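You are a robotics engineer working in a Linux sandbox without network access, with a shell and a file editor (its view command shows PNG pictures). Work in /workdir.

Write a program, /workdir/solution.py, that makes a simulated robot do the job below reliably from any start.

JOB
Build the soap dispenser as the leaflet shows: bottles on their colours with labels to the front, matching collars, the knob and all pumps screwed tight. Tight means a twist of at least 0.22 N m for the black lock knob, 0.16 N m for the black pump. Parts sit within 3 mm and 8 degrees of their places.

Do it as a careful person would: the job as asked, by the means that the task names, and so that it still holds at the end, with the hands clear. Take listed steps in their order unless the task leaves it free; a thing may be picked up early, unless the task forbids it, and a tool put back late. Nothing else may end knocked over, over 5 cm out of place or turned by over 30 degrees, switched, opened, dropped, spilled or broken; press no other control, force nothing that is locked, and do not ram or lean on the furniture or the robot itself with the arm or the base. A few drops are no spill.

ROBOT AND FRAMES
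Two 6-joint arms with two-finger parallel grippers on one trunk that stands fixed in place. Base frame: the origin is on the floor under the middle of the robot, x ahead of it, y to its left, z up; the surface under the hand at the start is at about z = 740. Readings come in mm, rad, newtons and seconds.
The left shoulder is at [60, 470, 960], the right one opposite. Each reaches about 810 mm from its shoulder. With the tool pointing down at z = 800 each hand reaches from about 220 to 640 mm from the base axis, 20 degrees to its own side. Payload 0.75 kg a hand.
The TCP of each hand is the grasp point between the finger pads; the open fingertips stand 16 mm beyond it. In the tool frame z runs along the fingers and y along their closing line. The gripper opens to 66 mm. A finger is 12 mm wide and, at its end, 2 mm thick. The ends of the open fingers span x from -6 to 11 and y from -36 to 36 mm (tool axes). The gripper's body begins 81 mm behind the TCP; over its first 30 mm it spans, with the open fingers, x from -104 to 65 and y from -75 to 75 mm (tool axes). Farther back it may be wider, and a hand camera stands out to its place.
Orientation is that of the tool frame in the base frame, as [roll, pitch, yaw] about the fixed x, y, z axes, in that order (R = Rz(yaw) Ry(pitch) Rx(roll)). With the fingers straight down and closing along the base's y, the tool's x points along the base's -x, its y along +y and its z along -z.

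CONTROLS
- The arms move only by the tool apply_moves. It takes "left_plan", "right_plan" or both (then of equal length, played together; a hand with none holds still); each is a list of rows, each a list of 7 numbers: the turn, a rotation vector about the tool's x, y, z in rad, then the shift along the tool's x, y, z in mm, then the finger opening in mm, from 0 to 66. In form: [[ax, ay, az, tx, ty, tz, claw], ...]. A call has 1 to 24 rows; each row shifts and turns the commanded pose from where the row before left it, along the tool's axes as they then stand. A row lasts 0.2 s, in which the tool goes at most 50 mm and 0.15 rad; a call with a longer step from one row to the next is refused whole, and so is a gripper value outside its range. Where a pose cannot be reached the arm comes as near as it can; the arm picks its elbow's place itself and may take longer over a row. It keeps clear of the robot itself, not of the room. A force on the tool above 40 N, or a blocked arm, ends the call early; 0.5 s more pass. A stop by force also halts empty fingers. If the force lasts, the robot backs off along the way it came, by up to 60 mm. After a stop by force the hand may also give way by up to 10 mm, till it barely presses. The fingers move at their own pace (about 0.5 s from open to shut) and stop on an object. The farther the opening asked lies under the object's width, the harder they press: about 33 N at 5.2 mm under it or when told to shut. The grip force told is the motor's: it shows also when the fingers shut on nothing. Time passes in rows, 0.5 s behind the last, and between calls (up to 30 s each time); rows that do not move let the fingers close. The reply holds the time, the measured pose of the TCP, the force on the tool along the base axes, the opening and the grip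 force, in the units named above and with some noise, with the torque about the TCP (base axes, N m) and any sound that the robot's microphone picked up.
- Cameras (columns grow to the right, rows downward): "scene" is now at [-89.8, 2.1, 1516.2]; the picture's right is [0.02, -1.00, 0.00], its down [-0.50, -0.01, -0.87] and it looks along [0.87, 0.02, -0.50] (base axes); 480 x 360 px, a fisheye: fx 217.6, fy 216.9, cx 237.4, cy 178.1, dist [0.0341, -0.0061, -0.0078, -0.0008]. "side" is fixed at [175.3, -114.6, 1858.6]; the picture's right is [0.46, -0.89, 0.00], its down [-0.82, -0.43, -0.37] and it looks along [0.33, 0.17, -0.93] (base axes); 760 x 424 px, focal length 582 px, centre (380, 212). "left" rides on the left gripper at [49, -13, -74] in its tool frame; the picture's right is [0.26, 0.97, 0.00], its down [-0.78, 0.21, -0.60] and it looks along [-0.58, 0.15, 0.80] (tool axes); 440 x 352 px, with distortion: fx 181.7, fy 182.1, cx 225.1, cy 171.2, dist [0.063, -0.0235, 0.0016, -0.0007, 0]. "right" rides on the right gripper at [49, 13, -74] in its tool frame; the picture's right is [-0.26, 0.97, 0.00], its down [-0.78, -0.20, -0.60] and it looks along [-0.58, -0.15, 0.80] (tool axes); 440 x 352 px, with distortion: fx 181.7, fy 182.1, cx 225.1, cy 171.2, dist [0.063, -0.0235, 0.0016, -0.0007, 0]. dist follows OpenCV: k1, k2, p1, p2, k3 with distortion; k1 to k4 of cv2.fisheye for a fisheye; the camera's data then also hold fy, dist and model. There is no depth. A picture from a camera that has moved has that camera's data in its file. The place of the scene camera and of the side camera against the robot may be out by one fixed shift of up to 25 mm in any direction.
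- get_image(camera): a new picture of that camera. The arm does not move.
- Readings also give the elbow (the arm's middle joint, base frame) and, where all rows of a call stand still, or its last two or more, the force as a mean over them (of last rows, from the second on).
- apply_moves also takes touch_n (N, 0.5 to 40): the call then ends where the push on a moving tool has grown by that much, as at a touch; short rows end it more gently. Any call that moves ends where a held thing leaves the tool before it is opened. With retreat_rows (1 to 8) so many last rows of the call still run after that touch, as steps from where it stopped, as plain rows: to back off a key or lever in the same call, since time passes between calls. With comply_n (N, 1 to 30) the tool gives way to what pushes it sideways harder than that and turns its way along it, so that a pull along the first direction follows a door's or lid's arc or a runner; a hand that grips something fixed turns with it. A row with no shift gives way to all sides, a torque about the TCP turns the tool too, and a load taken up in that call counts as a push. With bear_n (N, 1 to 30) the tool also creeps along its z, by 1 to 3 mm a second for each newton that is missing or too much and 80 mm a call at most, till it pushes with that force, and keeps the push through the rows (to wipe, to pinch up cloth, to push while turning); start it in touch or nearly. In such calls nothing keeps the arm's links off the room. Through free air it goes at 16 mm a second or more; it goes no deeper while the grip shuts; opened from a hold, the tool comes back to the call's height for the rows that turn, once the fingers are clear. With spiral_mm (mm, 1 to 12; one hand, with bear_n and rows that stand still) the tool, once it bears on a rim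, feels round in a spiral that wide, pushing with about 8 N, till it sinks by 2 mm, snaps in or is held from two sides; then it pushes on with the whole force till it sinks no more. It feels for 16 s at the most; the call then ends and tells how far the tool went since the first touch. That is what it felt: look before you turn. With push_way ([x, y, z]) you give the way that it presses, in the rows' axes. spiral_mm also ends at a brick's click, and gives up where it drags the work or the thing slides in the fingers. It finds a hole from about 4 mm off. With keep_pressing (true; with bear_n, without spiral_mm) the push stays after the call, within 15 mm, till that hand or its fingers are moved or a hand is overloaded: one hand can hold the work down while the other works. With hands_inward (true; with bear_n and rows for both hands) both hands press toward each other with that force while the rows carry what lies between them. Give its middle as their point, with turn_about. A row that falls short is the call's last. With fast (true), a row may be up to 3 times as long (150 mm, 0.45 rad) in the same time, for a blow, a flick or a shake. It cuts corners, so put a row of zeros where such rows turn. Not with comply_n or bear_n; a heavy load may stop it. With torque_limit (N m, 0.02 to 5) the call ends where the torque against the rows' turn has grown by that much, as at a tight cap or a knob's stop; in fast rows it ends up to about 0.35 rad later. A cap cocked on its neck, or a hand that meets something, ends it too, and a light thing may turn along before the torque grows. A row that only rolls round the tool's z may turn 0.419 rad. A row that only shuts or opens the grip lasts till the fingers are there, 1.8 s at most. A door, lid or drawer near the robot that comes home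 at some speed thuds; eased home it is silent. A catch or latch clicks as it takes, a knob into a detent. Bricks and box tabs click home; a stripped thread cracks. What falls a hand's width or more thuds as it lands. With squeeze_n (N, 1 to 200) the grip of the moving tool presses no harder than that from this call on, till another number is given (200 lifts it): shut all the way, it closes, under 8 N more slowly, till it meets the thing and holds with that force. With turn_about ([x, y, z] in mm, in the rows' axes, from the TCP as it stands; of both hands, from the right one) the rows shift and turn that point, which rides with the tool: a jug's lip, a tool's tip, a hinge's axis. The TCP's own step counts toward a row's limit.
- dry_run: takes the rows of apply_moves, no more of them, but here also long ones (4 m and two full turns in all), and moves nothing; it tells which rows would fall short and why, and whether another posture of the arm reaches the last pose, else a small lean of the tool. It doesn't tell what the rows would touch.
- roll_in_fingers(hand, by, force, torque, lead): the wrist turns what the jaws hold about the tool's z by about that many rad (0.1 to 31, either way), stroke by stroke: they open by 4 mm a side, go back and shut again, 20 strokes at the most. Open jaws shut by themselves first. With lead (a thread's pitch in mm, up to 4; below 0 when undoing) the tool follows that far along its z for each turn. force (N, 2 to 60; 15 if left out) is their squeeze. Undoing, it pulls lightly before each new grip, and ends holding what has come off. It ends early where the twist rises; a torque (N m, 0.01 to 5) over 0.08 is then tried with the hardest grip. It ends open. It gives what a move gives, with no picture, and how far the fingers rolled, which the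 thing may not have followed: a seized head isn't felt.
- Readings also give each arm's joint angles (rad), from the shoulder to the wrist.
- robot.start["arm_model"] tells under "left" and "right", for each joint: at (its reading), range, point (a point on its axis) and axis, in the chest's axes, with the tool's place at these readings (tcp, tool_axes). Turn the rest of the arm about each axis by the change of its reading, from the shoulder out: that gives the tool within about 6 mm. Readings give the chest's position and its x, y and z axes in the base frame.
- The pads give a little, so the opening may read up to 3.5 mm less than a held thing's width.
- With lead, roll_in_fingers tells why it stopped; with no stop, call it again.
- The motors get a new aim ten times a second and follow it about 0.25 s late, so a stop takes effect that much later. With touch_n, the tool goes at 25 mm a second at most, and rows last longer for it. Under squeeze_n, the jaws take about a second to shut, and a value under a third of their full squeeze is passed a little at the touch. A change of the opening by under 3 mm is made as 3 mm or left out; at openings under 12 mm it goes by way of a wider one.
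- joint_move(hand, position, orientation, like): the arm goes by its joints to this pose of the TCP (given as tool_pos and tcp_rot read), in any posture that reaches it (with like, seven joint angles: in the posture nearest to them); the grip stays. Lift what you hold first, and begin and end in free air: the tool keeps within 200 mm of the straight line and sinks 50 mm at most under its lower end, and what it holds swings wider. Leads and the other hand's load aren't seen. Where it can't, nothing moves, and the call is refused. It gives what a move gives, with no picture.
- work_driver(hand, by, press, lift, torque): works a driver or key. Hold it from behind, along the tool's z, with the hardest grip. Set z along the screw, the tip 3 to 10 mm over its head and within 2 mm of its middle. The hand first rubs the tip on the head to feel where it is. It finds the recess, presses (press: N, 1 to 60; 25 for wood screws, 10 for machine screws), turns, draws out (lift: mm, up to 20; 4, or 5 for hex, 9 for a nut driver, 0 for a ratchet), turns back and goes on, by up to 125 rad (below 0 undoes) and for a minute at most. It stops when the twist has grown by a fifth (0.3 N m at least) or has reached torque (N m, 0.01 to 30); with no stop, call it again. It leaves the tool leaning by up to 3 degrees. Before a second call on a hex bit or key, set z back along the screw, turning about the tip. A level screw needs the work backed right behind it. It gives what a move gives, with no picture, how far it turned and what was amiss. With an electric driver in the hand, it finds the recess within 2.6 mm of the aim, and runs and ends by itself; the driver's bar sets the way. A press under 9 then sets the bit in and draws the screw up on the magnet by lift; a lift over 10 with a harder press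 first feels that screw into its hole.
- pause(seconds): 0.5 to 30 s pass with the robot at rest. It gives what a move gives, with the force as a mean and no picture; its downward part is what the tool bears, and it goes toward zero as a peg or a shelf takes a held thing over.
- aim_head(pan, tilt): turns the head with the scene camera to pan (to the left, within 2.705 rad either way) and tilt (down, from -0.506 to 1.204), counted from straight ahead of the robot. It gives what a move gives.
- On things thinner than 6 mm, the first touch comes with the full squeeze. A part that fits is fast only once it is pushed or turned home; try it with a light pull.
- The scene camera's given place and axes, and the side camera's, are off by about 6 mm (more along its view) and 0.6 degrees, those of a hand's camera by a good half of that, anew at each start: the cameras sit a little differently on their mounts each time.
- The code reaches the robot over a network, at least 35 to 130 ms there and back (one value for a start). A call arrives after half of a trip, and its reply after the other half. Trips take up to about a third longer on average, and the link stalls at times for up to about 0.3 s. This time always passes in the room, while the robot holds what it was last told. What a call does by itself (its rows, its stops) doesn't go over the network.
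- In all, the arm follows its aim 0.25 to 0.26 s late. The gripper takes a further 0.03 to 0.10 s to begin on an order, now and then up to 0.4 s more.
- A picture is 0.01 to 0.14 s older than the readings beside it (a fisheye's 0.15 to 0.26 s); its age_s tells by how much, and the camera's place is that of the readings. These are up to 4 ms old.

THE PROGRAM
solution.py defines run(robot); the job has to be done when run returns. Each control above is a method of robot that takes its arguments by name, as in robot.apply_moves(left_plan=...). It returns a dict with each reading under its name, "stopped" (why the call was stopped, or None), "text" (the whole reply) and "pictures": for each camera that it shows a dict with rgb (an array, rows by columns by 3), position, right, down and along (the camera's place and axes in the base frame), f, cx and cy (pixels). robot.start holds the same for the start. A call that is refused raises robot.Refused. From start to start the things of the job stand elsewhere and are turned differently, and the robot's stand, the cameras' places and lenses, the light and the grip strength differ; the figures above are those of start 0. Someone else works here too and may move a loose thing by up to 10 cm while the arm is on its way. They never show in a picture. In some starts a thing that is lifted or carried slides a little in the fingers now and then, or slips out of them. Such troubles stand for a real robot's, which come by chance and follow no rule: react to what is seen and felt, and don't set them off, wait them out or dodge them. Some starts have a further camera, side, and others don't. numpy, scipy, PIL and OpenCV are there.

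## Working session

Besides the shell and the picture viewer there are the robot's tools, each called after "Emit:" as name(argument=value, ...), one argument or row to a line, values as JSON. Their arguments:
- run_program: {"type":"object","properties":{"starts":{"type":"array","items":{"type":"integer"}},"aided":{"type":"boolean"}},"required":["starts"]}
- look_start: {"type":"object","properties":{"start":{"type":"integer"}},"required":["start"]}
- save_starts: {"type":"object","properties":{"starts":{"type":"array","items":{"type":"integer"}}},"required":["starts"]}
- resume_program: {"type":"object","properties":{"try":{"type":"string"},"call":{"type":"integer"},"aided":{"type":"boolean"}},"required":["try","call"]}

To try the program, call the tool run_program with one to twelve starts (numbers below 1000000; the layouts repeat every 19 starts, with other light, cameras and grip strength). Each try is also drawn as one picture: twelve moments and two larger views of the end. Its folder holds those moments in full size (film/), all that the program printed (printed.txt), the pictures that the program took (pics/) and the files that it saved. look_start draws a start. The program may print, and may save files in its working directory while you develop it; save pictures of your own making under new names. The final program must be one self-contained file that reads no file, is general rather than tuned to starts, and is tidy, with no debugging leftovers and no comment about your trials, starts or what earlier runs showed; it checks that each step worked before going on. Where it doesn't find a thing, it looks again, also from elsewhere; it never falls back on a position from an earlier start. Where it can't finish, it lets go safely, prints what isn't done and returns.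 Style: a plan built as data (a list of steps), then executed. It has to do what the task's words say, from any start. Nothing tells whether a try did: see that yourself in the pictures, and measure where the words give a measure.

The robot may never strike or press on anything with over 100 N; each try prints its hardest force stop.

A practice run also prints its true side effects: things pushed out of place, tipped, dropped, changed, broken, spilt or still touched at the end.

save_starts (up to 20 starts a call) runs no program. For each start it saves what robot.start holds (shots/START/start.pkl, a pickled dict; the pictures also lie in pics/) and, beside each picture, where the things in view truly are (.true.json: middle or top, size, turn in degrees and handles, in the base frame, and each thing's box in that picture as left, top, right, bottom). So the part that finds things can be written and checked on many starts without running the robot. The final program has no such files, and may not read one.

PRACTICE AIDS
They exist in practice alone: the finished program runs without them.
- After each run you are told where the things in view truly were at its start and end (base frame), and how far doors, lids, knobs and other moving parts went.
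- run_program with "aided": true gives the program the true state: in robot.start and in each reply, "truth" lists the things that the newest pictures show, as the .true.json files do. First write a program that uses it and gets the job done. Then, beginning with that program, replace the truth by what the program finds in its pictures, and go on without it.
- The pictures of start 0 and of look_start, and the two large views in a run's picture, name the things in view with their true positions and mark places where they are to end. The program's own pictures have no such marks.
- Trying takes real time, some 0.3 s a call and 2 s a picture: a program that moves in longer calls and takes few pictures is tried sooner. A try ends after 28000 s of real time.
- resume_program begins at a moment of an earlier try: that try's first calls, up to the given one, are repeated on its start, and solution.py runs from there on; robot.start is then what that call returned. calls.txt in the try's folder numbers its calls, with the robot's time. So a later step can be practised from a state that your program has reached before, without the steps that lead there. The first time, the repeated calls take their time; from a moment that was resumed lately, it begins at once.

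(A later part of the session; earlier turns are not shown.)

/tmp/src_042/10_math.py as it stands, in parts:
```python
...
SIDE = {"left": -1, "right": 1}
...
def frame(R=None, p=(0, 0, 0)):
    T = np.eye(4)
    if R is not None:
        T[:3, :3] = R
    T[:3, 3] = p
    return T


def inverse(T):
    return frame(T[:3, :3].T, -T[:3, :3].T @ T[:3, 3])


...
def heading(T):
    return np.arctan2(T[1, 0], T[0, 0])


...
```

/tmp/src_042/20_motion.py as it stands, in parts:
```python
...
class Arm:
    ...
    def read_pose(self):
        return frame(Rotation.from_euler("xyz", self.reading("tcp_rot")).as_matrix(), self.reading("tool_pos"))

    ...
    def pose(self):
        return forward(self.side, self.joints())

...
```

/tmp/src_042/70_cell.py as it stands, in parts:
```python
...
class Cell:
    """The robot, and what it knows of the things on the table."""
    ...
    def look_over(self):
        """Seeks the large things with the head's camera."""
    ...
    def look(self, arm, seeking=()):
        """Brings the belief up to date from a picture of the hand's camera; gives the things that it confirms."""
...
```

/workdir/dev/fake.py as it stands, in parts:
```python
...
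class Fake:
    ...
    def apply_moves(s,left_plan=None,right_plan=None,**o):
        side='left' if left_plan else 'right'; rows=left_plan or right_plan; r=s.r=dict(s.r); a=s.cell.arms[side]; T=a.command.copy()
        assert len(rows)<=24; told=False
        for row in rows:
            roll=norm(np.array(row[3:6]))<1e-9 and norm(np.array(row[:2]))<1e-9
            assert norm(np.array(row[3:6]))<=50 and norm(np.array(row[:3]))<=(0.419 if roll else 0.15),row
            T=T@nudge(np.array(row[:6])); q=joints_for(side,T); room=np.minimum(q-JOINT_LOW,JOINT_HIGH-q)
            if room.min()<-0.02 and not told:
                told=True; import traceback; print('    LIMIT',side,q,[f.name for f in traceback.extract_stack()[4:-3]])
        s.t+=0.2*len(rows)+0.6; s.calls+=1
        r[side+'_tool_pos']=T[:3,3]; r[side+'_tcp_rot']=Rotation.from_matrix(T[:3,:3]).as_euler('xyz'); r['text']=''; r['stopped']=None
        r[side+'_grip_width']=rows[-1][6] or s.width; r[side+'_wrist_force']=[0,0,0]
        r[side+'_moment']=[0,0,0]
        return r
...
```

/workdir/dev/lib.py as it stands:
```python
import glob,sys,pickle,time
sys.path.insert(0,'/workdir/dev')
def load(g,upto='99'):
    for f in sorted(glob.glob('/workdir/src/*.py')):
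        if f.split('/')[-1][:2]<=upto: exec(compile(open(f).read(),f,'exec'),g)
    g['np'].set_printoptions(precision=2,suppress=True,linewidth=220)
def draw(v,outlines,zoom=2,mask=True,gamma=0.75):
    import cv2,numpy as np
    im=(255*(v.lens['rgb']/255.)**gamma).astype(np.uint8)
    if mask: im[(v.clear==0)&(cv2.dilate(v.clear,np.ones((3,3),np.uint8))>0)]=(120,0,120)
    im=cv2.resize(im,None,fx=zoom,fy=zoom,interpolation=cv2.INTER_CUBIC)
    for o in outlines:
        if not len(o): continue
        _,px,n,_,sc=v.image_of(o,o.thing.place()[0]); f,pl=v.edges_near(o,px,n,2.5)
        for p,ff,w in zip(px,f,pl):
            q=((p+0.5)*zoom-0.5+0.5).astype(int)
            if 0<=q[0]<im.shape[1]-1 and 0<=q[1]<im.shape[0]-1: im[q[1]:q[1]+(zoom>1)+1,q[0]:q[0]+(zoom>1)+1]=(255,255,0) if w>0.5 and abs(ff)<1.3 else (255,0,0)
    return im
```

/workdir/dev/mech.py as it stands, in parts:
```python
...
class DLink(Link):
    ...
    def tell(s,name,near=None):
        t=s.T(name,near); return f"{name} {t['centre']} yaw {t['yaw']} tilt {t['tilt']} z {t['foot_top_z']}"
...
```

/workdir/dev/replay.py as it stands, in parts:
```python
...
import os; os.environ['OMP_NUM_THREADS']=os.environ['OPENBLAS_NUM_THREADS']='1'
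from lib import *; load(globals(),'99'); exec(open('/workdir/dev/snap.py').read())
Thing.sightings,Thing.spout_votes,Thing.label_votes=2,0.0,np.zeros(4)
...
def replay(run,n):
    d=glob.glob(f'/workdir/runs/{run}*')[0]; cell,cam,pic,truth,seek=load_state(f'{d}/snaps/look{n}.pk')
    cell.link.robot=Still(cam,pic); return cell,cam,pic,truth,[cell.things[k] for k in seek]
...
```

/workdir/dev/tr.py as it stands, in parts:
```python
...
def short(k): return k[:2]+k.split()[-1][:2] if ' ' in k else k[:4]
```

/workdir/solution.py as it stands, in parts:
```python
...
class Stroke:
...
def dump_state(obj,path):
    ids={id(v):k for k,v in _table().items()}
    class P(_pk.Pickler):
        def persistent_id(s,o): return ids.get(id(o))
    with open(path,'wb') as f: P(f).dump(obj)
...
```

View /workdir/runs/042_start401/film.png

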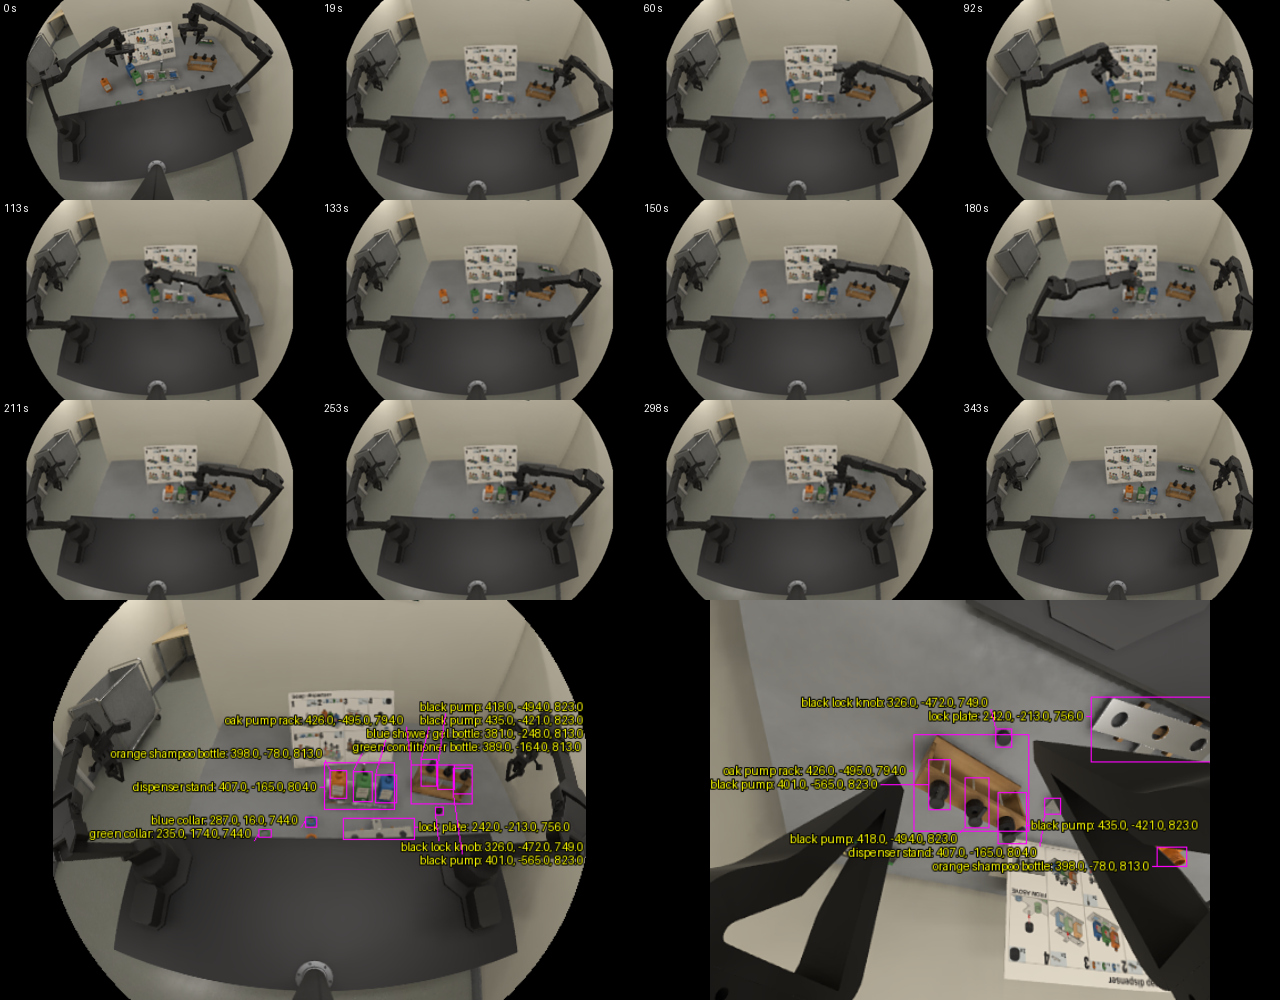

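Emit:
run_program(
  starts=[401,403],
)

```text
start 401: the program ran to its end; ended at 239 s after 158 calls; force stops 0; side effects: none; picture: runs/044_start401/film.png
truly, at the start (base frame, mm): dispenser stand middle [407.0, -165.0, 804.0], turned -96.0 degrees; orange shampoo bottle middle [370.0, 242.0, 803.0], turned -69.0 degrees; green conditioner bottle middle [376.0, 20.0, 803.0], turned -70.0 degrees; blue shower gel bottle middle [460.0, 55.0, 803.0], turned -63.0 degrees; lock plate middle [242.0, -213.0, 756.0], turned -86.0 degrees; orange collar middle [215.0, 14.0, 744.0], turned -139.0 degrees; green collar middle [235.0, 174.0, 744.0], turned -109.0 degrees; blue collar middle [287.0, 16.0, 744.0], turned -56.0 degrees; black lock knob middle [326.0, -472.0, 749.0], turned -111.0 degrees; black pump middle [435.0, -421.0, 823.0], turned -114.0 degrees; black pump middle [418.0, -494.0, 823.0], turned -98.0 degrees; black pump middle [401.0, -565.0, 823.0], turned -90.0 degrees; oak pump rack middle [426.0, -495.0, 794.0], turned -104.0 degrees; oak plate rest middle [220.0, -215.0, 747.0], turned -86.0 degrees; leaflet middle [654.0, -109.0, 873.0], turned -84.0 degrees
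truly, at the end (base frame, mm): dispenser stand middle [407.0, -165.0, 804.0], turned -96.0 degrees; orange shampoo bottle middle [399.0, -79.0, 813.0], turned -96.0 degrees; green conditioner bottle middle [390.0, -164.0, 813.0], turned -96.0 degrees; blue shower gel bottle middle [381.0, -248.0, 813.0], turned -96.0 degrees; lock plate middle [412.0, -165.0, 852.0], turned -96.0 degrees; orange collar middle [215.0, 14.0, 744.0], turned -139.0 degrees; green collar middle [235.0, 174.0, 744.0], turned -109.0 degrees; blue collar middle [287.0, 16.0, 744.0], turned -56.0 degrees; black lock knob middle [326.0, -472.0, 749.0], turned -111.0 degrees; black pump middle [435.0, -421.0, 823.0], turned -114.0 degrees; black pump middle [418.0, -494.0, 823.0], turned -98.0 degrees; black pump middle [401.0, -565.0, 823.0], turned -90.0 degrees; leaflet middle [654.0, -109.0, 873.0], turned -84.0 degrees; oak plate rest middle [220.0, -214.0, 747.0], turned -86.0 degrees; oak pump rack middle [426.0, -495.0, 794.0], turned -104.0 degrees
While trying to lay the lock plate over the necks: the plate does not go all the way down.
While trying to lay the lock plate over the necks: the plate does not go all the way down.

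start 403: the program ran to its end; ended at 227 s after 154 calls; force stops 0; side effects: none; picture: runs/044_start403/film.png
truly, at the start (base frame, mm): dispenser stand middle [407.0, -18.0, 804.0], turned -85.0 degrees; orange shampoo bottle middle [326.0, 457.0, 803.0], turned -117.0 degrees; green conditioner bottle middle [448.0, 218.0, 803.0], turned -73.0 degrees; blue shower gel bottle middle [528.0, 333.0, 803.0], turned 129.0 degrees; lock plate middle [212.0, -8.0, 756.0], turned -87.0 degrees; orange collar middle [233.0, 296.0, 744.0], turned -79.0 degrees; green collar middle [378.0, 307.0, 744.0], turned -65.0 degrees; blue collar middle [275.0, 221.0, 744.0], turned -116.0 degrees; black lock knob middle [300.0, -201.0, 749.0], turned -97.0 degrees; black pump middle [411.0, -274.0, 823.0], turned -100.0 degrees; black pump middle [411.0, -348.0, 823.0], turned -84.0 degrees; black pump middle [411.0, -422.0, 823.0], turned -76.0 degrees; oak plate rest middle [190.0, -9.0, 747.0], turned -87.0 degrees; leaflet middle [619.0, -77.0, 873.0], turned -87.0 degrees; oak pump rack middle [419.0, -347.0, 794.0], turned -90.0 degrees
truly, at the end (base frame, mm): dispenser stand middle [407.0, -18.0, 804.0], turned -85.0 degrees; orange shampoo bottle middle [382.0, 65.0, 813.0], turned -85.0 degrees; green conditioner bottle middle [390.0, -19.0, 813.0], turned -85.0 degrees; blue shower gel bottle middle [398.0, -104.0, 813.0], turned -85.0 degrees; lock plate middle [411.0, -18.0, 852.0], turned -85.0 degrees; orange collar middle [233.0, 296.0, 744.0], turned -79.0 degrees; green collar middle [378.0, 307.0, 744.0], turned -65.0 degrees; blue collar middle [275.0, 221.0, 744.0], turned -116.0 degrees; black lock knob middle [300.0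, -201.0, 749.0], turned -97.0 degrees; black pump middle [411.0, -274.0, 823.0], turned -100.0 degrees; black pump middle [411.0, -348.0, 823.0], turned -84.0 degrees; black pump middle [411.0, -422.0, 823.0], turned -76.0 degrees; leaflet middle [619.0, -77.0, 873.0], turned -87.0 degrees; oak plate rest middle [190.0, -10.0, 747.0], turned -88.0 degrees; oak pump rack middle [419.0, -347.0, 794.0], turned -90.0 degrees
```

```bash
cd /workdir; cat src/40_belief.py; sed -n 1,110p src/20_motion.py; cat dev/snap.py | head -60; ls runs/042_start401/pics | grep png | tr '\n' ' '; diff runs/042_start401/solution.py <(cat src/*.py) | head
```

```text
# ---------------------------------------------------------------- what is known, and how well

# Doubts about a pose: turns about, then shifts along, the axes of what carries it.
SURE = np.zeros(6)
STANDING = np.array([0.001, 0.001, 0.15, 8.0, 8.0, 0.2])
LYING = np.array([0.15, 0.15, 0.15, 8.0, 8.0, 3.0])
PROPPED = np.array([0.1, 0.1, 0.15, 8.0, 8.0, 3.0])
SEATED = np.array([0.006, 0.006, 0.012, 0.4, 0.4, 0.2])
SET_DOWN = np.array([0.012, 0.012, 0.03, 0.8, 0.8, 1.0])
PERCHED = np.array([0.03, 0.03, 0.2, 1.5, 1.5, 2.0])
GRIPPED = np.array([0.03, 0.08, 0.04, 2.0, 0.7, 2.0])
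TURNED = np.array([0.008, 0.008, 0.2, 0.5, 0.5, 0.6])
JOSTLED = np.array([0.0, 0.0, 0.005, 0.7, 0.7, 0.0])
JOINT_DOUBT = np.radians([1.5, 1.0, 1.0, 2.5, 2.0, 2.5])
POSTURE_DOUBT = np.radians([0.07, 0.07, 0.07, 0.12, 0.12, 0.12])
HAND_CAMERA_DOUBT = np.array([0.006, 0.006, 0.006, 6.0, 4.0, 7.0])
SCENE_CAMERA_DOUBT = np.array([0.011, 0.011, 0.011, 15.0, 15.0, 17.0])


class Belief:
    """Corrections to the joints, the cameras and the things' poses, with their joint covariance."""

    def __init__(self):
        self.state, self.spread = np.zeros(0), np.zeros((0, 0))

    def add(self, doubt):
        part = slice(len(self.state), len(self.state) + len(doubt))
        self.state, self.spread = np.pad(self.state, (0, len(doubt))), np.pad(self.spread, (0, len(doubt)))
        self.fade(part, 0.0, doubt)
        return part

    def saved(self):
        return self.state.copy(), self.spread.copy()

    def restore(self, saved):
        self.state, self.spread = saved[0].copy(), saved[1].copy()

    def fade(self, part, keep, doubt):
        """Keeps a share of a part's corrections and adds fresh doubt."""
        self.state[part] *= keep
        self.spread[part, :] *= keep
        self.spread[:, part] *= keep
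        self.spread[part, part] += np.diag(np.square(doubt))


class Calibration:
    """An arm's true frame: the read joints with a lasting offset and one that changes with the posture."""

    def __init__(self, belief, side, read_joints):
        self.belief, self.side, self.read_joints = belief, side, read_joints
        self.lasting, self.passing = belief.add(JOINT_DOUBT), belief.add(POSTURE_DOUBT)
        self.posture = np.zeros(6)

    def offsets(self):
        return self.belief.state[self.lasting] + self.belief.state[self.passing]

    def note_posture(self):
        keep = np.exp(-norm(self.read_joints() - self.posture) / 1.2)
        self.belief.fade(self.passing, keep, POSTURE_DOUBT * np.sqrt(1 - keep ** 2))
        self.posture = self.read_joints()

    def place(self):
        """The pose, and its twist for each correction."""
        pose, axes, points = arm_frames(self.side, self.read_joints() + self.offsets())
        twists = np.zeros((6, len(self.belief.state)))
        twists[:, self.lasting] = twists[:, self.passing] = np.c_[axes, np.cross(points, axes)].T
        return pose, twists


class Thing:
    """Something with a pose, carried by the table (None), another thing or an arm's calibration."""

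    def __init__(self, belief, kind):
        self.belief, self.kind, self.shape, self.part = belief, kind, SHAPES.get(kind), belief.add(SURE)
        self.carrier, self.pivot, self.rest, self.known = None, np.eye(4), np.eye(4), False
        self.slack, self.fixed, self.astray, self.fallen, self.bound_for = SURE, False, False, False, None
        self.label_votes, self.spout_votes, self.sightings = np.zeros(4), 0.0, 0
        self.handling, self.turned, self.wrings = None, 0.0, 0

    @property
    def held(self):
        return isinstance(self.carrier, Calibration)

    @property
    def found(self):
        return self.known and not self.astray

    @property
    def proven(self):
        return self.found and self.sightings > 1

    def put(self, pose, doubt, carrier=None):
        local = inverse(carrier.place()[0]) @ pose if carrier else pose
        self.pivot = frame(p=(0, 0, 0) if isinstance(carrier, Calibration) and self.shape else local[:3, 3])
        self.carrier, self.rest, self.known = carrier, inverse(self.pivot) @ local, True
        self.slack, self.astray = doubt, False
        self.belief.fade(self.part, 0.0, doubt)

    def lose(self):
        """Notes that the thing has fallen from where it was."""
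        self.put(self.pose(), SURE)
        self.known, self.fixed, self.fallen = False, False, True

    def doubt(self, more):
        self.belief.fade(self.part, 1.0, more)

    def place(self):
        base, twists = self.carrier.place() if self.carrier else (np.eye(4), np.zeros((6, len(self.belief.state))))
        moved = base @ self.pivot @ nudge(self.belief.state[self.part])
        axes = base[:3, :3].T
        twists[:, self.part] = np.r_[np.c_[axes, np.cross(moved[:3, 3], axes)], np.c_[0 * axes, axes]].T
        return moved @ self.rest, twists

    def pose(self):
        return self.place()[0]


def fixture(kind, pose):
    """A thing at a pose that is beyond doubt."""
    thing = Thing(Belief(), kind)
    thing.put(pose, SURE)
    return thing


class Camera(Thing):
    def __init__(self, belief):
        super().__init__(belief, "camera")
        self.greys, self.mounted, self.last_open_view = [], False, None

    def mount(self, picture, doubt, hand=None):
        axes = Rotation.from_matrix(np.transpose([picture[name] for name in ("right", "down", "along")])).as_matrix()
        self.put(frame(axes, picture["position"]), doubt, hand)

# ---------------------------------------------------------------- motion

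FRICTION = np.array([3.0, 12.0, 8.0, 3.0, 3.0, 2.5]) * 1e-3
SAG = np.array([0.0, -10.0, -6.0, 0.0, 0.0, 0.0]) * 1e-3
DEAD_BAND = np.array([0.7, 0.9, 1.1, 2.0, 1.6, 2.0]) * 1e-3
OPEN = 66.0


class Link:
    """The robot's controls, keeping the newest readings."""

    def __init__(self, robot):
        self.robot, self.readings = robot, robot.start

    def call(self, control, **arguments):
        try:
            reply = getattr(self.robot, control)(**arguments)
        except self.robot.Refused as refusal:
            raise NoWay(f"the robot refused {control} ({refusal})") from refusal
        if "left_tool_pos" in reply:
            self.readings = reply
        return reply


class Arm:
    """One arm. Poses are true ones: the readings, corrected by the joint offsets that the pictures give."""

    def __init__(self, link, side, belief):
        self.link, self.side = link, side
        self.hand, self.camera = Calibration(belief, side, self.read_joints), Camera(belief)
        self.camera.mount(link.readings["pictures"][side], HAND_CAMERA_DOUBT, self.hand)
        self.command, self.in_command, self.claw, self.parked, self.shunned = self.read_pose(), False, OPEN, False, []
        self.slide, self.ways, self.idle_twists = SAG + [-FRICTION, FRICTION], np.zeros(6), [0.06]

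    def take_command(self):
        """At the start and after a stop the commanded pose is known but roughly; this makes the believed one the true one."""
        if not self.in_command:
            angles = Rotation.from_matrix(self.command[:3, :3]).as_euler("xyz")
            with contextlib.suppress(NoWay):
                self.link.call("joint_move", hand=self.side, position=self.command[:3, 3].tolist(), orientation=angles.tolist(),
                               like=self.reading("joint angles"))
                self.in_command = True

    def offsets(self):
        return self.hand.offsets()

    def reading(self, name):
        return self.link.readings[f"{self.side}_{name}"]

    def read_pose(self):
        return frame(Rotation.from_euler("xyz", self.reading("tcp_rot")).as_matrix(), self.reading("tool_pos"))

    def read_joints(self):
        return joints_for(self.side, self.read_pose())

    def joints(self):
        return self.read_joints() + self.offsets()

    def pose(self):
        return forward(self.side, self.joints())

    def width(self):
        return self.reading("grip_width")

    def lead(self):
        """How far the command of each joint is ahead of the joint."""
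        return joints_for(self.side, self.command) - self.read_joints()

    def commands_for(self, path):
        """Commanded poses that take the joints along path, each led by its friction in the way it goes."""
        anchor, commands, self.ways = self.joints(), [], np.zeros(6)
        at_rest = np.clip(self.lead(), *np.array([[0.7, 0.3], [0.3, 0.7]]) @ self.slide)
        for q in path:
            going = np.abs(q - anchor) > DEAD_BAND
            self.ways, anchor = np.where(going, np.sign(q - anchor), self.ways), np.where(going, q, anchor)
            aim = anchor + np.select([self.ways < 0, self.ways > 0], self.slide, at_rest) - self.offsets()
            aim[2] = max(aim[2], 0.27)
            commands.append(forward(self.side, aim))
        return commands

    def rows_for(self, commands):
        rows, last = [], self.command
        for goal in commands:
            step = inverse(last) @ goal
            turn = turn_of(step[:3, :3])
            if norm(step[:3, 3]) < 1e-3 and norm(turn[:2]) < 1e-5:
                count = int(abs(turn[2]) / 0.41) + 1
                rows += [[0.0, 0.0, float(turn[2]) / count, 0.0, 0.0, 0.0, self.claw]] * count
            else:
                count = int(max(norm(step[:3, 3]) / 48, norm(turn) / 0.145)) + 1
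                poses = [between(last, goal, k / count) for k in range(count + 1)]
                steps = [inverse(a) @ b for a, b in zip(poses, poses[1:])]
                rows += [[*turn_of(step[:3, :3]).tolist(), *step[:3, 3].tolist(), self.claw] for step in steps]
            last = goal
        return rows

    def account(self, rows, reply):
        """Keeps track of the commanded pose after a call."""
        if reply["stopped"] or "out of reach" in reply["text"]:
            self.command, self.in_command = self.read_pose(), False
            return False
        for row in rows:
            self.command = self.command @ nudge(np.array(row[:6]))
        return True

    def send(self, rows, **options):
        """Runs rows; tells whether all of them ran."""
        for k in range(0, len(rows), 24):
            reply = self.link.call("apply_moves", **{f"{self.side}_plan": rows[k:k + 24]}, **options)
            if not self.account(rows[k:k + 24], reply):


# ---- development harness
import pickle as _pk, io as _io, time as _tm, traceback as _tb, os as _os
_G=globals()
_NAMES={'dispenser stand':'stand','orange shampoo bottle':'orange bottle','green conditioner bottle':'green bottle','blue shower gel bottle':'blue bottle','lock plate':'plate','black lock knob':'knob','black pump':'pump','oak plate rest':'rest','oak pump rack':'rack'}
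def _table():
    t={k:v for k,v in _G.items() if isinstance(v,type) and not k.startswith('_') and k not in('Rotation',)}
    t.update({'S'+k:v for k,v in SHAPES.items()}); t.update({'L'+k:v for k,v in LABELLED.items()}); return t
View.__getstate__=lambda s:{k:v for k,v in s.__dict__.items() if k not in('light','contrast','likeness','lens')}|{'lens':{k:v for k,v in s.lens.items() if k!='rgb'}}
Link.__getstate__=lambda s:{'readings':{k:v for k,v in s.readings.items() if k not in('pictures','truth')}}
def dump_state(obj,path):
    ids={id(v):k for k,v in _table().items()}
    class P(_pk.Pickler):
        def persistent_id(s,o): return ids.get(id(o))
    with open(path,'wb') as f: P(f).dump(obj)
def load_state(path):
    t=_table()
    class U(_pk.Unpickler):
        def persistent_load(s,k): return t[k]
    return U(open(path,'rb')).load()
def short(k): return k[:2]+k.split()[-1][:2] if ' ' in k else k[:4]
def centre_of(t):
    off={'plate':[0,21.5,2],'pump':[0,-9,-25],'stand':[0,0,64],'rack':[0,0,54],'leaflet':[0,0,132],'knob':[0,0,9],'rest':[0,0,7]}.get(t.kind,[0,0,63.5 if 'bottle' in t.kind else 4.5])
    return apply(t.pose(),off)
def error_of(t,truth):
    c=centre_of(t); ts=[x for x in truth if _NAMES.get(x['name'],x['name'])==t.kind]
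    if not ts: return None
    x=min(ts,key=lambda x:norm(x['centre']-c)); per={'rack':180,'knob':1e-9}.get(t.kind,1e-9 if 'collar' in t.kind else 90 if 'bottle' in t.kind and len(t.shape.solids)==3 else 360)
    return c-x['centre'],((np.degrees(heading(t.pose()))-x['yaw']+per/2)%per-per/2)*(x['tilt']<20),x
def tell(cell,seen,truth):
    out=[]
    for t,(m,n) in seen.items():
        e=error_of(t,truth) if truth else None; tilt=np.degrees(np.arccos(min(1,t.pose()[2,2])))
        s=f"{'^' if isinstance(t.carrier,Calibration) else ''}{short(t.kind)}{'!' if t.astray else ''} {m:.2f}/{n}"
        if e: s+=f" ({e[0][0]:.0f},{e[0][1]:.0f},{e[0][2]:.0f}|{e[1]:.0f}"+(f" t{tilt:.0f}:{e[2]['tilt']}" if max(tilt,e[2]['tilt'])>1.5 else '')+')'
        out.append(s)
    return '  '.join(out)
000_left.png 000_right.png 000_scene.png 000_side.png 007_scene.png 010_right.png 013_right.png 016_right.png 019_right.png 023_left.png 026_left.png 029_left.png 031_left.png 036_right.png 038_right.png 046_right.png 048_right.png 051_right.png 054_right.png 063_right.png 068_right.png 070_right.png 072_right.png 079_right.png 082_right.png 084_right.png 090_right.png 095_right.png 099_left.png 101_left.png 105_left.png 108_left.png 110_left.png 121_left.png 125_left.png 129_right.png 131_right.png 134_right.png 139_right.png 141_right.png 144_right.png 149_right.png 151_right.png 154_right.png 159_right.png 161_right.png 164_right.png 169_right.png 171_right.png 174_right.png 179_right.png 181_right.png 183_right.png 189_right.png 191_right.png 193_right.png 199_right.png 201_right.png 203_right.png 209_right.png 211_right.png 213_right.png 218_right.png 221_right.png 223_right.png 
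```

```bash
cd /workdir; sed -n 1,315p src/50_vision.py | grep -n "def \|class " ; sed -n '/^def observe/,/^def fit_mount/p' src/50_vision.py | head -80; grep -n "plate\|rest" src/30_shapes.py; grep -n "def joints_for" -A28 src/10_math.py
```

```text
20:def ramp(value, low, high):
24:class Outline:
27:    def __init__(self, thing, points, tangents, outward, tints, signs):
31:    def __len__(self):
34:    def only(self, chosen):
38:class View:
41:    def __init__(self, picture, camera, hand=None, opening=OPEN):
58:    def refresh(self):
62:    def is_near(self, thing, within=NEAR):
65:    def project(self, points):
68:    def through_lens(self, local):
80:    def on_level(self, pixels, z):
88:    def mask_fingers(self):
100:    def table_colour(self, rgb):
109:    def pick(self, image, pixels, layers=None):
114:    def blend(self, images, layers, pixels):
120:    def image_of(self, outline, pose):
130:    def bare_outline(self, thing, pose, spacing):
137:    def trace(self, thing, scenery):
154:    def finger_outline(self):
161:    def agreement(self, tints, signs, pixels, across):
167:    def edges_near(self, outline, pixels, normals, reach):
181:    def slopes(self, outline):
189:    def align(self, outlines, belief):
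209:    def refine(self, outlines, belief, prior, reaches):
227:    def match(self, outline):
236:def fit(view, sought, things, belief, least=0.45):
238:    def outlines():
257:def quality(seen):
261:def extent(seen):
265:def among(seen, things):
269:def refit(view, seen, sought, things, belief, start, doubts, gain, least=0):
283:def observe(view, things, belief):
302:def fit_mount(view, belief):
def observe(view, things, belief):
    """Fits the known things to a picture, allowing for a camera or single things that are farther off than believed."""
    sought = [thing for thing in things if thing.known and len(thing.shape.edges) and not (view.hand and thing.kind == "leaflet")]
    start = belief.saved()
    seen = fit(view, sought, things, belief)
    families = {thing: [other for other in sought if thing in (other, other.carrier)] for thing in sought}
    standing = [among(seen, family) for thing, family in families.items() if not thing.carrier]
    if view.hand and quality(seen) < 0.65 and sum(extent(shown) > 20 and quality(shown) < 0.6 for shown in standing) > 1:
        doubts = [(view.hand.lasting, 0.4 * JOINT_DOUBT)] + [(thing.part, 0.3 * thing.slack) for thing in seen]
        seen = refit(view, seen, sought, things, belief, start, doubts, 0.1)
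    for thing, family in families.items():
        for scale, least in ((1, 20), (3.5, 100 if thing.fixed else 40)):
            shown = among(seen, family)
            if view.is_near(thing) and not (thing.fixed and thing.carrier) and extent(shown) > 20 and quality(shown) < 0.5:
                doubts = [(thing.part, scale * thing.slack * [1, 1, 1, 1, 1, 1 / scale])]
                seen = refit(view, seen, family, things, belief, belief.saved(), doubts, 0.2, least)
    return seen


def fit_mount(view, belief):
117:    "plate": Shape(faced("metal", (-119.6, 119.6), (-26.7, 26.7), (0, 4), holes=[(x, 0, 13.2) for x in POCKET_X.values()])
119:    "rest": Shape([*(Solid("wood", about(x, 8), (-35, 35), (0, REST_TOP - 0.5), traced=False) for x in (-52, 52)),
155:        ways, nearest, hits = unit(targets - eye), np.full(len(targets), np.inf), np.full(len(targets), -1)
168:            met = (enter < leave) & (enter > 0) & (enter < nearest[near])
171:            nearest[near[met]], hits[near[met]] = enter[met], k
172:        return hits, nearest
175:        """How far balls are from the nearest solid or the table, up to cap."""
162:def joints_for(side, T):
163-    """Joint angles of tool poses, elbow up; a pose too far off gives a straight elbow."""
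164-    s = SIDE[side]
165-    w = T[..., :3, 3] - HAND * T[..., :3, 2] - shoulder(side)
166-    bearing, radius = np.arctan2(w[..., 1], w[..., 0]), norm(w[..., :2])
167-    upper, crank = norm(UPPER_ARM), np.arctan2(UPPER_ARM[0], UPPER_ARM[2])
168-    bend = np.arccos(np.clip((norm(w) ** 2 - upper ** 2 - FOREARM ** 2) / (2 * upper * FOREARM), -1, 1))
169-    lift = np.arctan2(radius, w[..., 2]) - np.arctan2(FOREARM * np.sin(bend), upper + FOREARM * np.cos(bend))
170-    out = np.stack([np.cos(bearing), np.sin(bearing), 0 * bearing], -1)
171-    cos, sin = np.cos(lift + bend)[..., None], np.sin(lift + bend)[..., None]
172-    M = np.stack([cos * out - sin * UP, out @ rz(-np.pi / 2), sin * out + cos * UP], -2) @ T[..., :3, :3]
173-    return np.stack([s * bearing, lift - crank, bend + crank, s * np.arctan2(M[..., 1, 2], M[..., 0, 2]),
174-                     np.arccos(np.clip(M[..., 2, 2], -1, 1)), s * np.arctan2(M[..., 2, 1], -M[..., 2, 0])], -1)
175-
176-
177-def within_reach(side, T):
178-    """Tool poses, drawn toward the shoulder as far as is needed to keep the elbow bent."""
179-    w = T[..., :3, 3] - HAND * T[..., :3, 2] - shoulder(side)
180-    return shifted(T, -unit(w) * np.maximum(norm(w) - 598, 0)[..., None])
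181-
182-
183-def within_limits(q):
184-    return bool(np.all(q > JOINT_LOW) and np.all(q < JOINT_HIGH))
```

```bash
cd /workdir; cat > /tmp/e_off.py <<'E'
import sys; sys.path.insert(0,'/workdir/dev')
from replay import *
import json
S=sys.argv[1]; d=f'/workdir/runs/042_start{S}/pics/'
def campose(p): return frame(Rotation.from_matrix(np.transpose([p[n] for n in('right','down','along')])).as_matrix(),p['position'])
mount={}
for n in (8,17):
    cell,cam,pic,truth,seek=replay(f'043_start{S}',n); mount[cam]=inverse(cell.arms[cam].read_pose())@campose(pic)
def picture(name):
    p=json.load(open(d+name+'.json')); p['rgb']=cv2.imread(d+name+'.png')[...,::-1].copy(); return p
R={}
def setp(side,p,w=66.0):
    T=campose(p)@inverse(mount[side]); R[side+'_tool_pos']=T[:3,3].tolist(); R[side+'_tcp_rot']=Rotation.from_matrix(T[:3,:3]).as_euler('xyz').tolist(); R[side+'_grip_width']=w
class Rob:
    Refused=KeyError
    def get_image(s,camera): return {**R,'pictures':{camera:s.pic}}
rob=Rob(); P={s:picture('000_'+s) for s in SIDE}
for s in SIDE: setp(s,P[s])
rob.start={**R,'pictures':P}; cell=Cell(rob)
names=sorted(f[:-4] for f in os.listdir(d) if f.endswith('.png') and not f.startswith('000'))
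g=globals(); O=observe; keep={}
def ob(view,things,belief): keep['view']=view; keep['seen']=O(view,things,belief); return keep['seen']
import replay as RR; RR.__dict__['observe']=ob
def state(): return '  '.join(f"{short(t.kind)}{'!'*t.astray}{np.round(t.pose()[:3,3]).astype(int)}{np.degrees(heading(t.pose())):.0f}" for t in cell.things if t.known and t.kind!='room')
for k,name in enumerate(names[:9]):
    side=name[4:]; rob.pic=picture(name)
    if side=='scene': cell.look_over(); continue
    setp(side,rob.pic); cell.look(cell.arms[side],cell.things); print(name,tell(cell,keep['seen'],None)); print('    ',state(),flush=True)
dump_state(cell,f'/tmp/off{S}.pk')
E
(timeout 250 python3 /tmp/e_off.py 401 > /tmp/o401.txt 2>&1 & timeout 250 python3 /tmp/e_off.py 403 > /tmp/o403.txt 2>&1; wait); cat /tmp/o401.txt /tmp/o403.txt
```

```text
010_right rack 0.90/135  stan 0.99/59  pump 0.81/63  pump 0.86/61  knob 1.00/29
Traceback (most recent call last):
  File "/tmp/e_off.py", line 28, in <module>
    setp(side,rob.pic); cell.look(cell.arms[side],cell.things); print(name,tell(cell,keep['seen'],None)); print('    ',state(),flush=True)
                                                                                                                       ~~~~~^^
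  File "/tmp/e_off.py", line 24, in state
    def state(): return '  '.join(f"{short(t.kind)}{'!'*t.astray}{np.round(t.pose()[:3,3]).astype(int)}{np.degrees(heading(t.pose())):.0f}" for t in cell.things if t.known and t.kind!='room')
                        ~~~~~~~~~^^^^^^^^^^^^^^^^^^^^^^^^^^^^^^^^^^^^^^^^^^^^^^^^^^^^^^^^^^^^^^^^^^^^^^^^^^^^^^^^^^^^^^^^^^^^^^^^^^^^^^^^^^^^^^^^^^^^^^^^^^^^^^^^^^^^^^^^^^^^^^^^^^^^^^^^^^^^^^
  File "/tmp/e_off.py", line 24, in <genexpr>
    def state(): return '  '.join(f"{short(t.kind)}{'!'*t.astray}{np.round(t.pose()[:3,3]).astype(int)}{np.degrees(heading(t.pose())):.0f}" for t in cell.things if t.known and t.kind!='room')
                                                    ~~~^~~~~~~~~
TypeError: can't multiply sequence by non-int of type 'numpy.bool'
010_right rack 1.00/58
Traceback (most recent call last):
  File "/tmp/e_off.py", line 28, in <module>
    setp(side,rob.pic); cell.look(cell.arms[side],cell.things); print(name,tell(cell,keep['seen'],None)); print('    ',state(),flush=True)
                                                                                                                       ~~~~~^^
  File "/tmp/e_off.py", line 24, in state
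    def state(): return '  '.join(f"{short(t.kind)}{'!'*t.astray}{np.round(t.pose()[:3,3]).astype(int)}{np.degrees(heading(t.pose())):.0f}" for t in cell.things if t.known and t.kind!='room')
                        ~~~~~~~~~^^^^^^^^^^^^^^^^^^^^^^^^^^^^^^^^^^^^^^^^^^^^^^^^^^^^^^^^^^^^^^^^^^^^^^^^^^^^^^^^^^^^^^^^^^^^^^^^^^^^^^^^^^^^^^^^^^^^^^^^^^^^^^^^^^^^^^^^^^^^^^^^^^^^^^^^^^^^^^
  File "/tmp/e_off.py", line 24, in <genexpr>
    def state(): return '  '.join(f"{short(t.kind)}{'!'*t.astray}{np.round(t.pose()[:3,3]).astype(int)}{np.degrees(heading(t.pose())):.0f}" for t in cell.things if t.known and t.kind!='room')
                                                    ~~~^~~~~~~~~
TypeError: can't multiply sequence by non-int of type 'numpy.bool'
```

```bash
cd /workdir; sed -i "s/{'!'\*t.astray}/{'!'*int(t.astray)}/" /tmp/e_off.py
(timeout 250 python3 /tmp/e_off.py 401 > /tmp/o401.txt 2>&1 & timeout 250 python3 /tmp/e_off.py 403 > /tmp/o403.txt 2>&1; wait); cat /tmp/o401.txt /tmp/o403.txt | sed 's/\[ */[/g; s/  */ /g'
```

```text
010_right rack 0.90/135 stan 0.99/59 pump 0.81/63 pump 0.86/61 knob 1.00/29
 leaf[673 -108 740]-84 rack[432 -491 740]75 orbo[386 244 740]17 grbo[390 23 740]19 blbo[474 57 740]23 stan[417 -160 740]-96 pump[430 -491 849]-111 pump[412 -560 848]-91 knob[331 -465 740]1
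013_right rack 0.93/113 orbo 0.67/45 grbo 0.80/92 blbo 0.92/86 stan 0.98/141 pump 0.77/72 pump 0.86/83 knob 1.00/25 blco 0.93/41 pump 0.83/56
 leaf[668 -111 740]-84 rack[424 -497 740]75 orbo[382 243 740]-70 grbo[383 20 740]-70 blbo[469 55 740]-65 stan[410 -167 740]-97 blco[295 20 740]1 pump[422 -496 849]-111 pump[404 -566 849]-91 pump[440 -426 849]-145 knob[323 -471 740]-0
016_right rack 0.99/113 blbo 0.89/13 stan 0.95/235 knob 1.00/27
 leaf[666 -113 740]-84 rack[422 -500 740]75 orbo[379 241 740]-70 grbo[381 18 740]-70 blbo[467 53 740]-63 stan[407 -170 740]-97 blco[292 18 740]1 pump[421 -499 849]-110 pump[403 -569 848]-91 pump[438 -430 850]-145 knob[321 -475 740]-0
019_right orbo 0.91/82 grbo 0.92/112 blbo 0.94/91 stan 0.98/223 plat 0.93/190
 rest[221 -217 740]-87 leaf[665 -113 740]-84 rack[422 -500 740]75 orbo[378 241 740]-71 grbo[381 18 740]-71 blbo[466 52 740]-63 stan[407 -170 740]-97 plat[221 -217 754]-87 blco[291 18 740]1 pump[421 -500 849]-110 pump[403 -569 848]-91 pump[438 -430 850]-145 knob[321 -475 740]0
023_left rack 0.77/56 orbo 0.95/89 grbo 0.90/54 blbo 0.90/56 stan 0.60/11 plat! 0.28/61 blco 1.00/17 pump! 0.62/29 pump! 0.64/32 pump 0.93/14 knob 1.00/8 orco 0.99/17 grco 0.98/28
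 rest[219 -216 740]-86 leaf[663 -111 740]-84 rack[422 -499 740]76 orbo[374 243 740]-70 grbo[377 19 740]-71 blbo[463 54 740]-64 stan[405 -169 740]-96 plat![219 -216 754]-86 orco[217 18 740]1 grco[238 178 740]0 blco[288 18 740]1 pump![421 -498 849]-110 pump![404 -568 848]-90 pump[438 -429 849]-144 knob[321 -474 740]0
026_left orbo 1.00/101 grbo 0.54/10 blbo 0.98/134
 rest[220 -218 740]-87 leaf[664 -114 740]-84 rack[422 -501 740]76 orbo[376 239 740]-70 grbo[378 16 740]-71 blbo[464 51 740]-64 stan[406 -171 740]-96 plat![220 -218 754]-87 orco[218 15 740]1 grco[239 175 740]0 blco[289 15 740]1 pump![421 -500 849]-110 pump![404 -570 847]-91 pump[439 -431 849]-144 knob[322 -476 740]0
029_left grbo 0.97/107 blbo 0.78/150 stan 0.88/62 plat 0.84/159 orco 1.00/53 grco 1.00/75 blco 1.00/57
 rest[219 -218 740]-87 leaf[663 -112 740]-84 rack[423 -500 740]76 orbo[372 240 740]-70 grbo[376 16 740]-70 blbo[461 51 740]-63 stan[405 -170 740]-96 plat[219 -218 754]-87 orco[214 10 740]1 grco[236 171 740]0 blco[287 12 741]1 pump![422 -499 849]-110 pump![405 -569 847]-90 pump[439 -430 849]-144 knob[322 -476 740]0
031_left orbo 0.75/175 grbo 0.90/94 blbo 0.81/118 stan 0.93/73 plat 0.91/31 blco 1.00/75
 rest[219 -217 740]-87 leaf[663 -112 740]-84 rack[423 -500 740]76 orbo[372 239 740]-70 grbo[376 16 740]-70 blbo[461 51 740]-63 stan[405 -170 740]-96 plat[219 -217 754]-87 orco[215 10 740]1 grco[236 171 740]1 blco[287 12 741]2 pump![422 -499 848]-110 pump![405 -569 847]-90 pump[439 -429 848]-144 knob[322 -476 740]0
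010_right rack 1.00/58
 leaf[611 -85 740]-87 rack[405 -352 740]89 orbo[317 449 740]55 grbo[434 209 740]105 blbo[517 325 740]34 stan[392 -25 740]-84
013_right rack 0.84/139 orbo 0.96/48 grbo 0.76/50 blbo 0.81/40 stan 0.86/81 plat 0.96/68 orco 1.00/14 grco 0.99/14 blco 1.00/15 pump 0.92/43 pump 0.93/41 pump 0.93/42 knob 1.00/16
 rest[186 -17 740]92 leaf[617 -81 740]-86 rack[415 -352 740]90 orbo[318 453 740]62 grbo[441 211 740]-74 blbo[517 330 740]39 stan[401 -25 740]-84 plat[186 -17 754]92 orco[226 289 740]-1 grco[371 303 740]0 blco[267 223 740]-0 pump[416 -424 847]-75 pump[416 -279 846]-100 pump[415 -352 847]-84 knob[295 -207 740]1
016_right rack 0.97/103 stan 0.96/136 pump 0.90/57 pump 0.82/34 knob 1.00/34
 rest[189 -14 740]93 leaf[620 -77 740]-86 rack[419 -348 740]90 orbo[319 457 740]62 grbo[443 216 740]-74 blbo[519 335 740]40 stan[403 -20 740]-84 plat[189 -14 754]93 orco[228 292 740]-1 grco[373 308 740]0 blco[270 226 740]-0 pump[419 -419 847]-75 pump[418 -276 847]-99 pump[418 -348 848]-82 knob[299 -203 740]0
018_right rack 0.98/50 orbo 0.96/67 grbo 0.87/92 blbo 0.93/59 stan 0.89/139 plat 1.00/35 orco 0.96/24 grco 0.90/22 blco 0.93/28 pump 0.98/59 knob 1.00/30
 rest[190 -12 740]93 leaf[621 -76 740]-86 rack[419 -347 740]90 orbo[320 458 740]64 grbo[444 219 740]-73 blbo[522 339 740]42 stan[404 -19 740]-84 plat[190 -12 754]93 orco[228 295 740]-0 grco[373 310 740]0 blco[270 226 740]-1 pump[419 -419 847]-75 pump[418 -275 847]-99 pump[418 -347 848]-82 knob[299 -202 740]1
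022_left rack 0.95/67 orbo 0.92/111 grbo 0.87/46 blbo 0.98/65 stan 0.71/85 plat 0.56/75 orco 1.00/46 grco 1.00/49 blco 0.98/41 pump 0.90/14 knob 1.00/13
 rest[191 -11 740]93 leaf[622 -77 740]-86 rack[419 -349 740]90 orbo[324 459 740]63 grbo[447 218 740]-72 blbo[526 335 740]130 stan[406 -20 740]-84 plat[191 -11 754]93 orco[231 295 740]0 grco[376 308 740]1 blco[273 222 741]-1 pump[420 -420 848]-76 pump[419 -277 848]-100 pump[419 -349 848]-83 knob[300 -203 740]1
025_left orbo 0.87/129 grbo 0.83/87 blbo 0.99/82 stan 0.97/97 grco 1.00/63 blco 1.00/13
 rest[193 -12 740]92 leaf[623 -79 740]-86 rack[420 -350 740]90 orbo[327 457 740]63 grbo[449 216 740]-72 blbo[528 332 740]129 stan[408 -20 739]-85 plat[193 -12 754]92 orco[234 293 740]0 grco[379 306 740]0 blco[275 219 741]1 pump[420 -421 848]-76 pump[420 -278 848]-100 pump[419 -350 849]-83 knob[301 -204 740]2
027_left rack 0.98/99 grbo 0.83/147 stan 0.94/147 plat 0.74/86 orco 0.96/54 blco 1.00/70 pump 0.91/45 pump 1.00/15 knob 1.00/18
 rest[194 -10 740]92 leaf[624 -80 740]-87 rack[420 -350 740]90 orbo[331 457 740]63 grbo[452 216 740]-73 blbo[532 331 740]129 stan[409 -20 739]-85 plat[194 -10 754]92 orco[237 295 740]-0 grco[382 305 740]0 blco[278 220 741]1 pump[419 -421 848]-76 pump[420 -278 848]-100 pump[419 -350 849]-83 knob[301 -203 740]3
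030_left grbo 0.98/95 blbo 1.00/36 stan 0.99/55 grco 0.73/74 blco 1.00/13 knob 1.00/17
 rest[194 -10 740]92 leaf[624 -80 740]-87 rack[419 -350 740]90 orbo[331 457 740]63 grbo[452 216 740]-73 blbo[532 331 740]129 stan[409 -20 739]-85 plat[194 -10 754]92 orco[237 295 740]-0 grco[382 306 740]1 blco[277 220 741]0 pump[419 -421 848]-76 pump[420 -278 848]-100 pump[419 -350 849]-83 knob[301 -203 740]3
```

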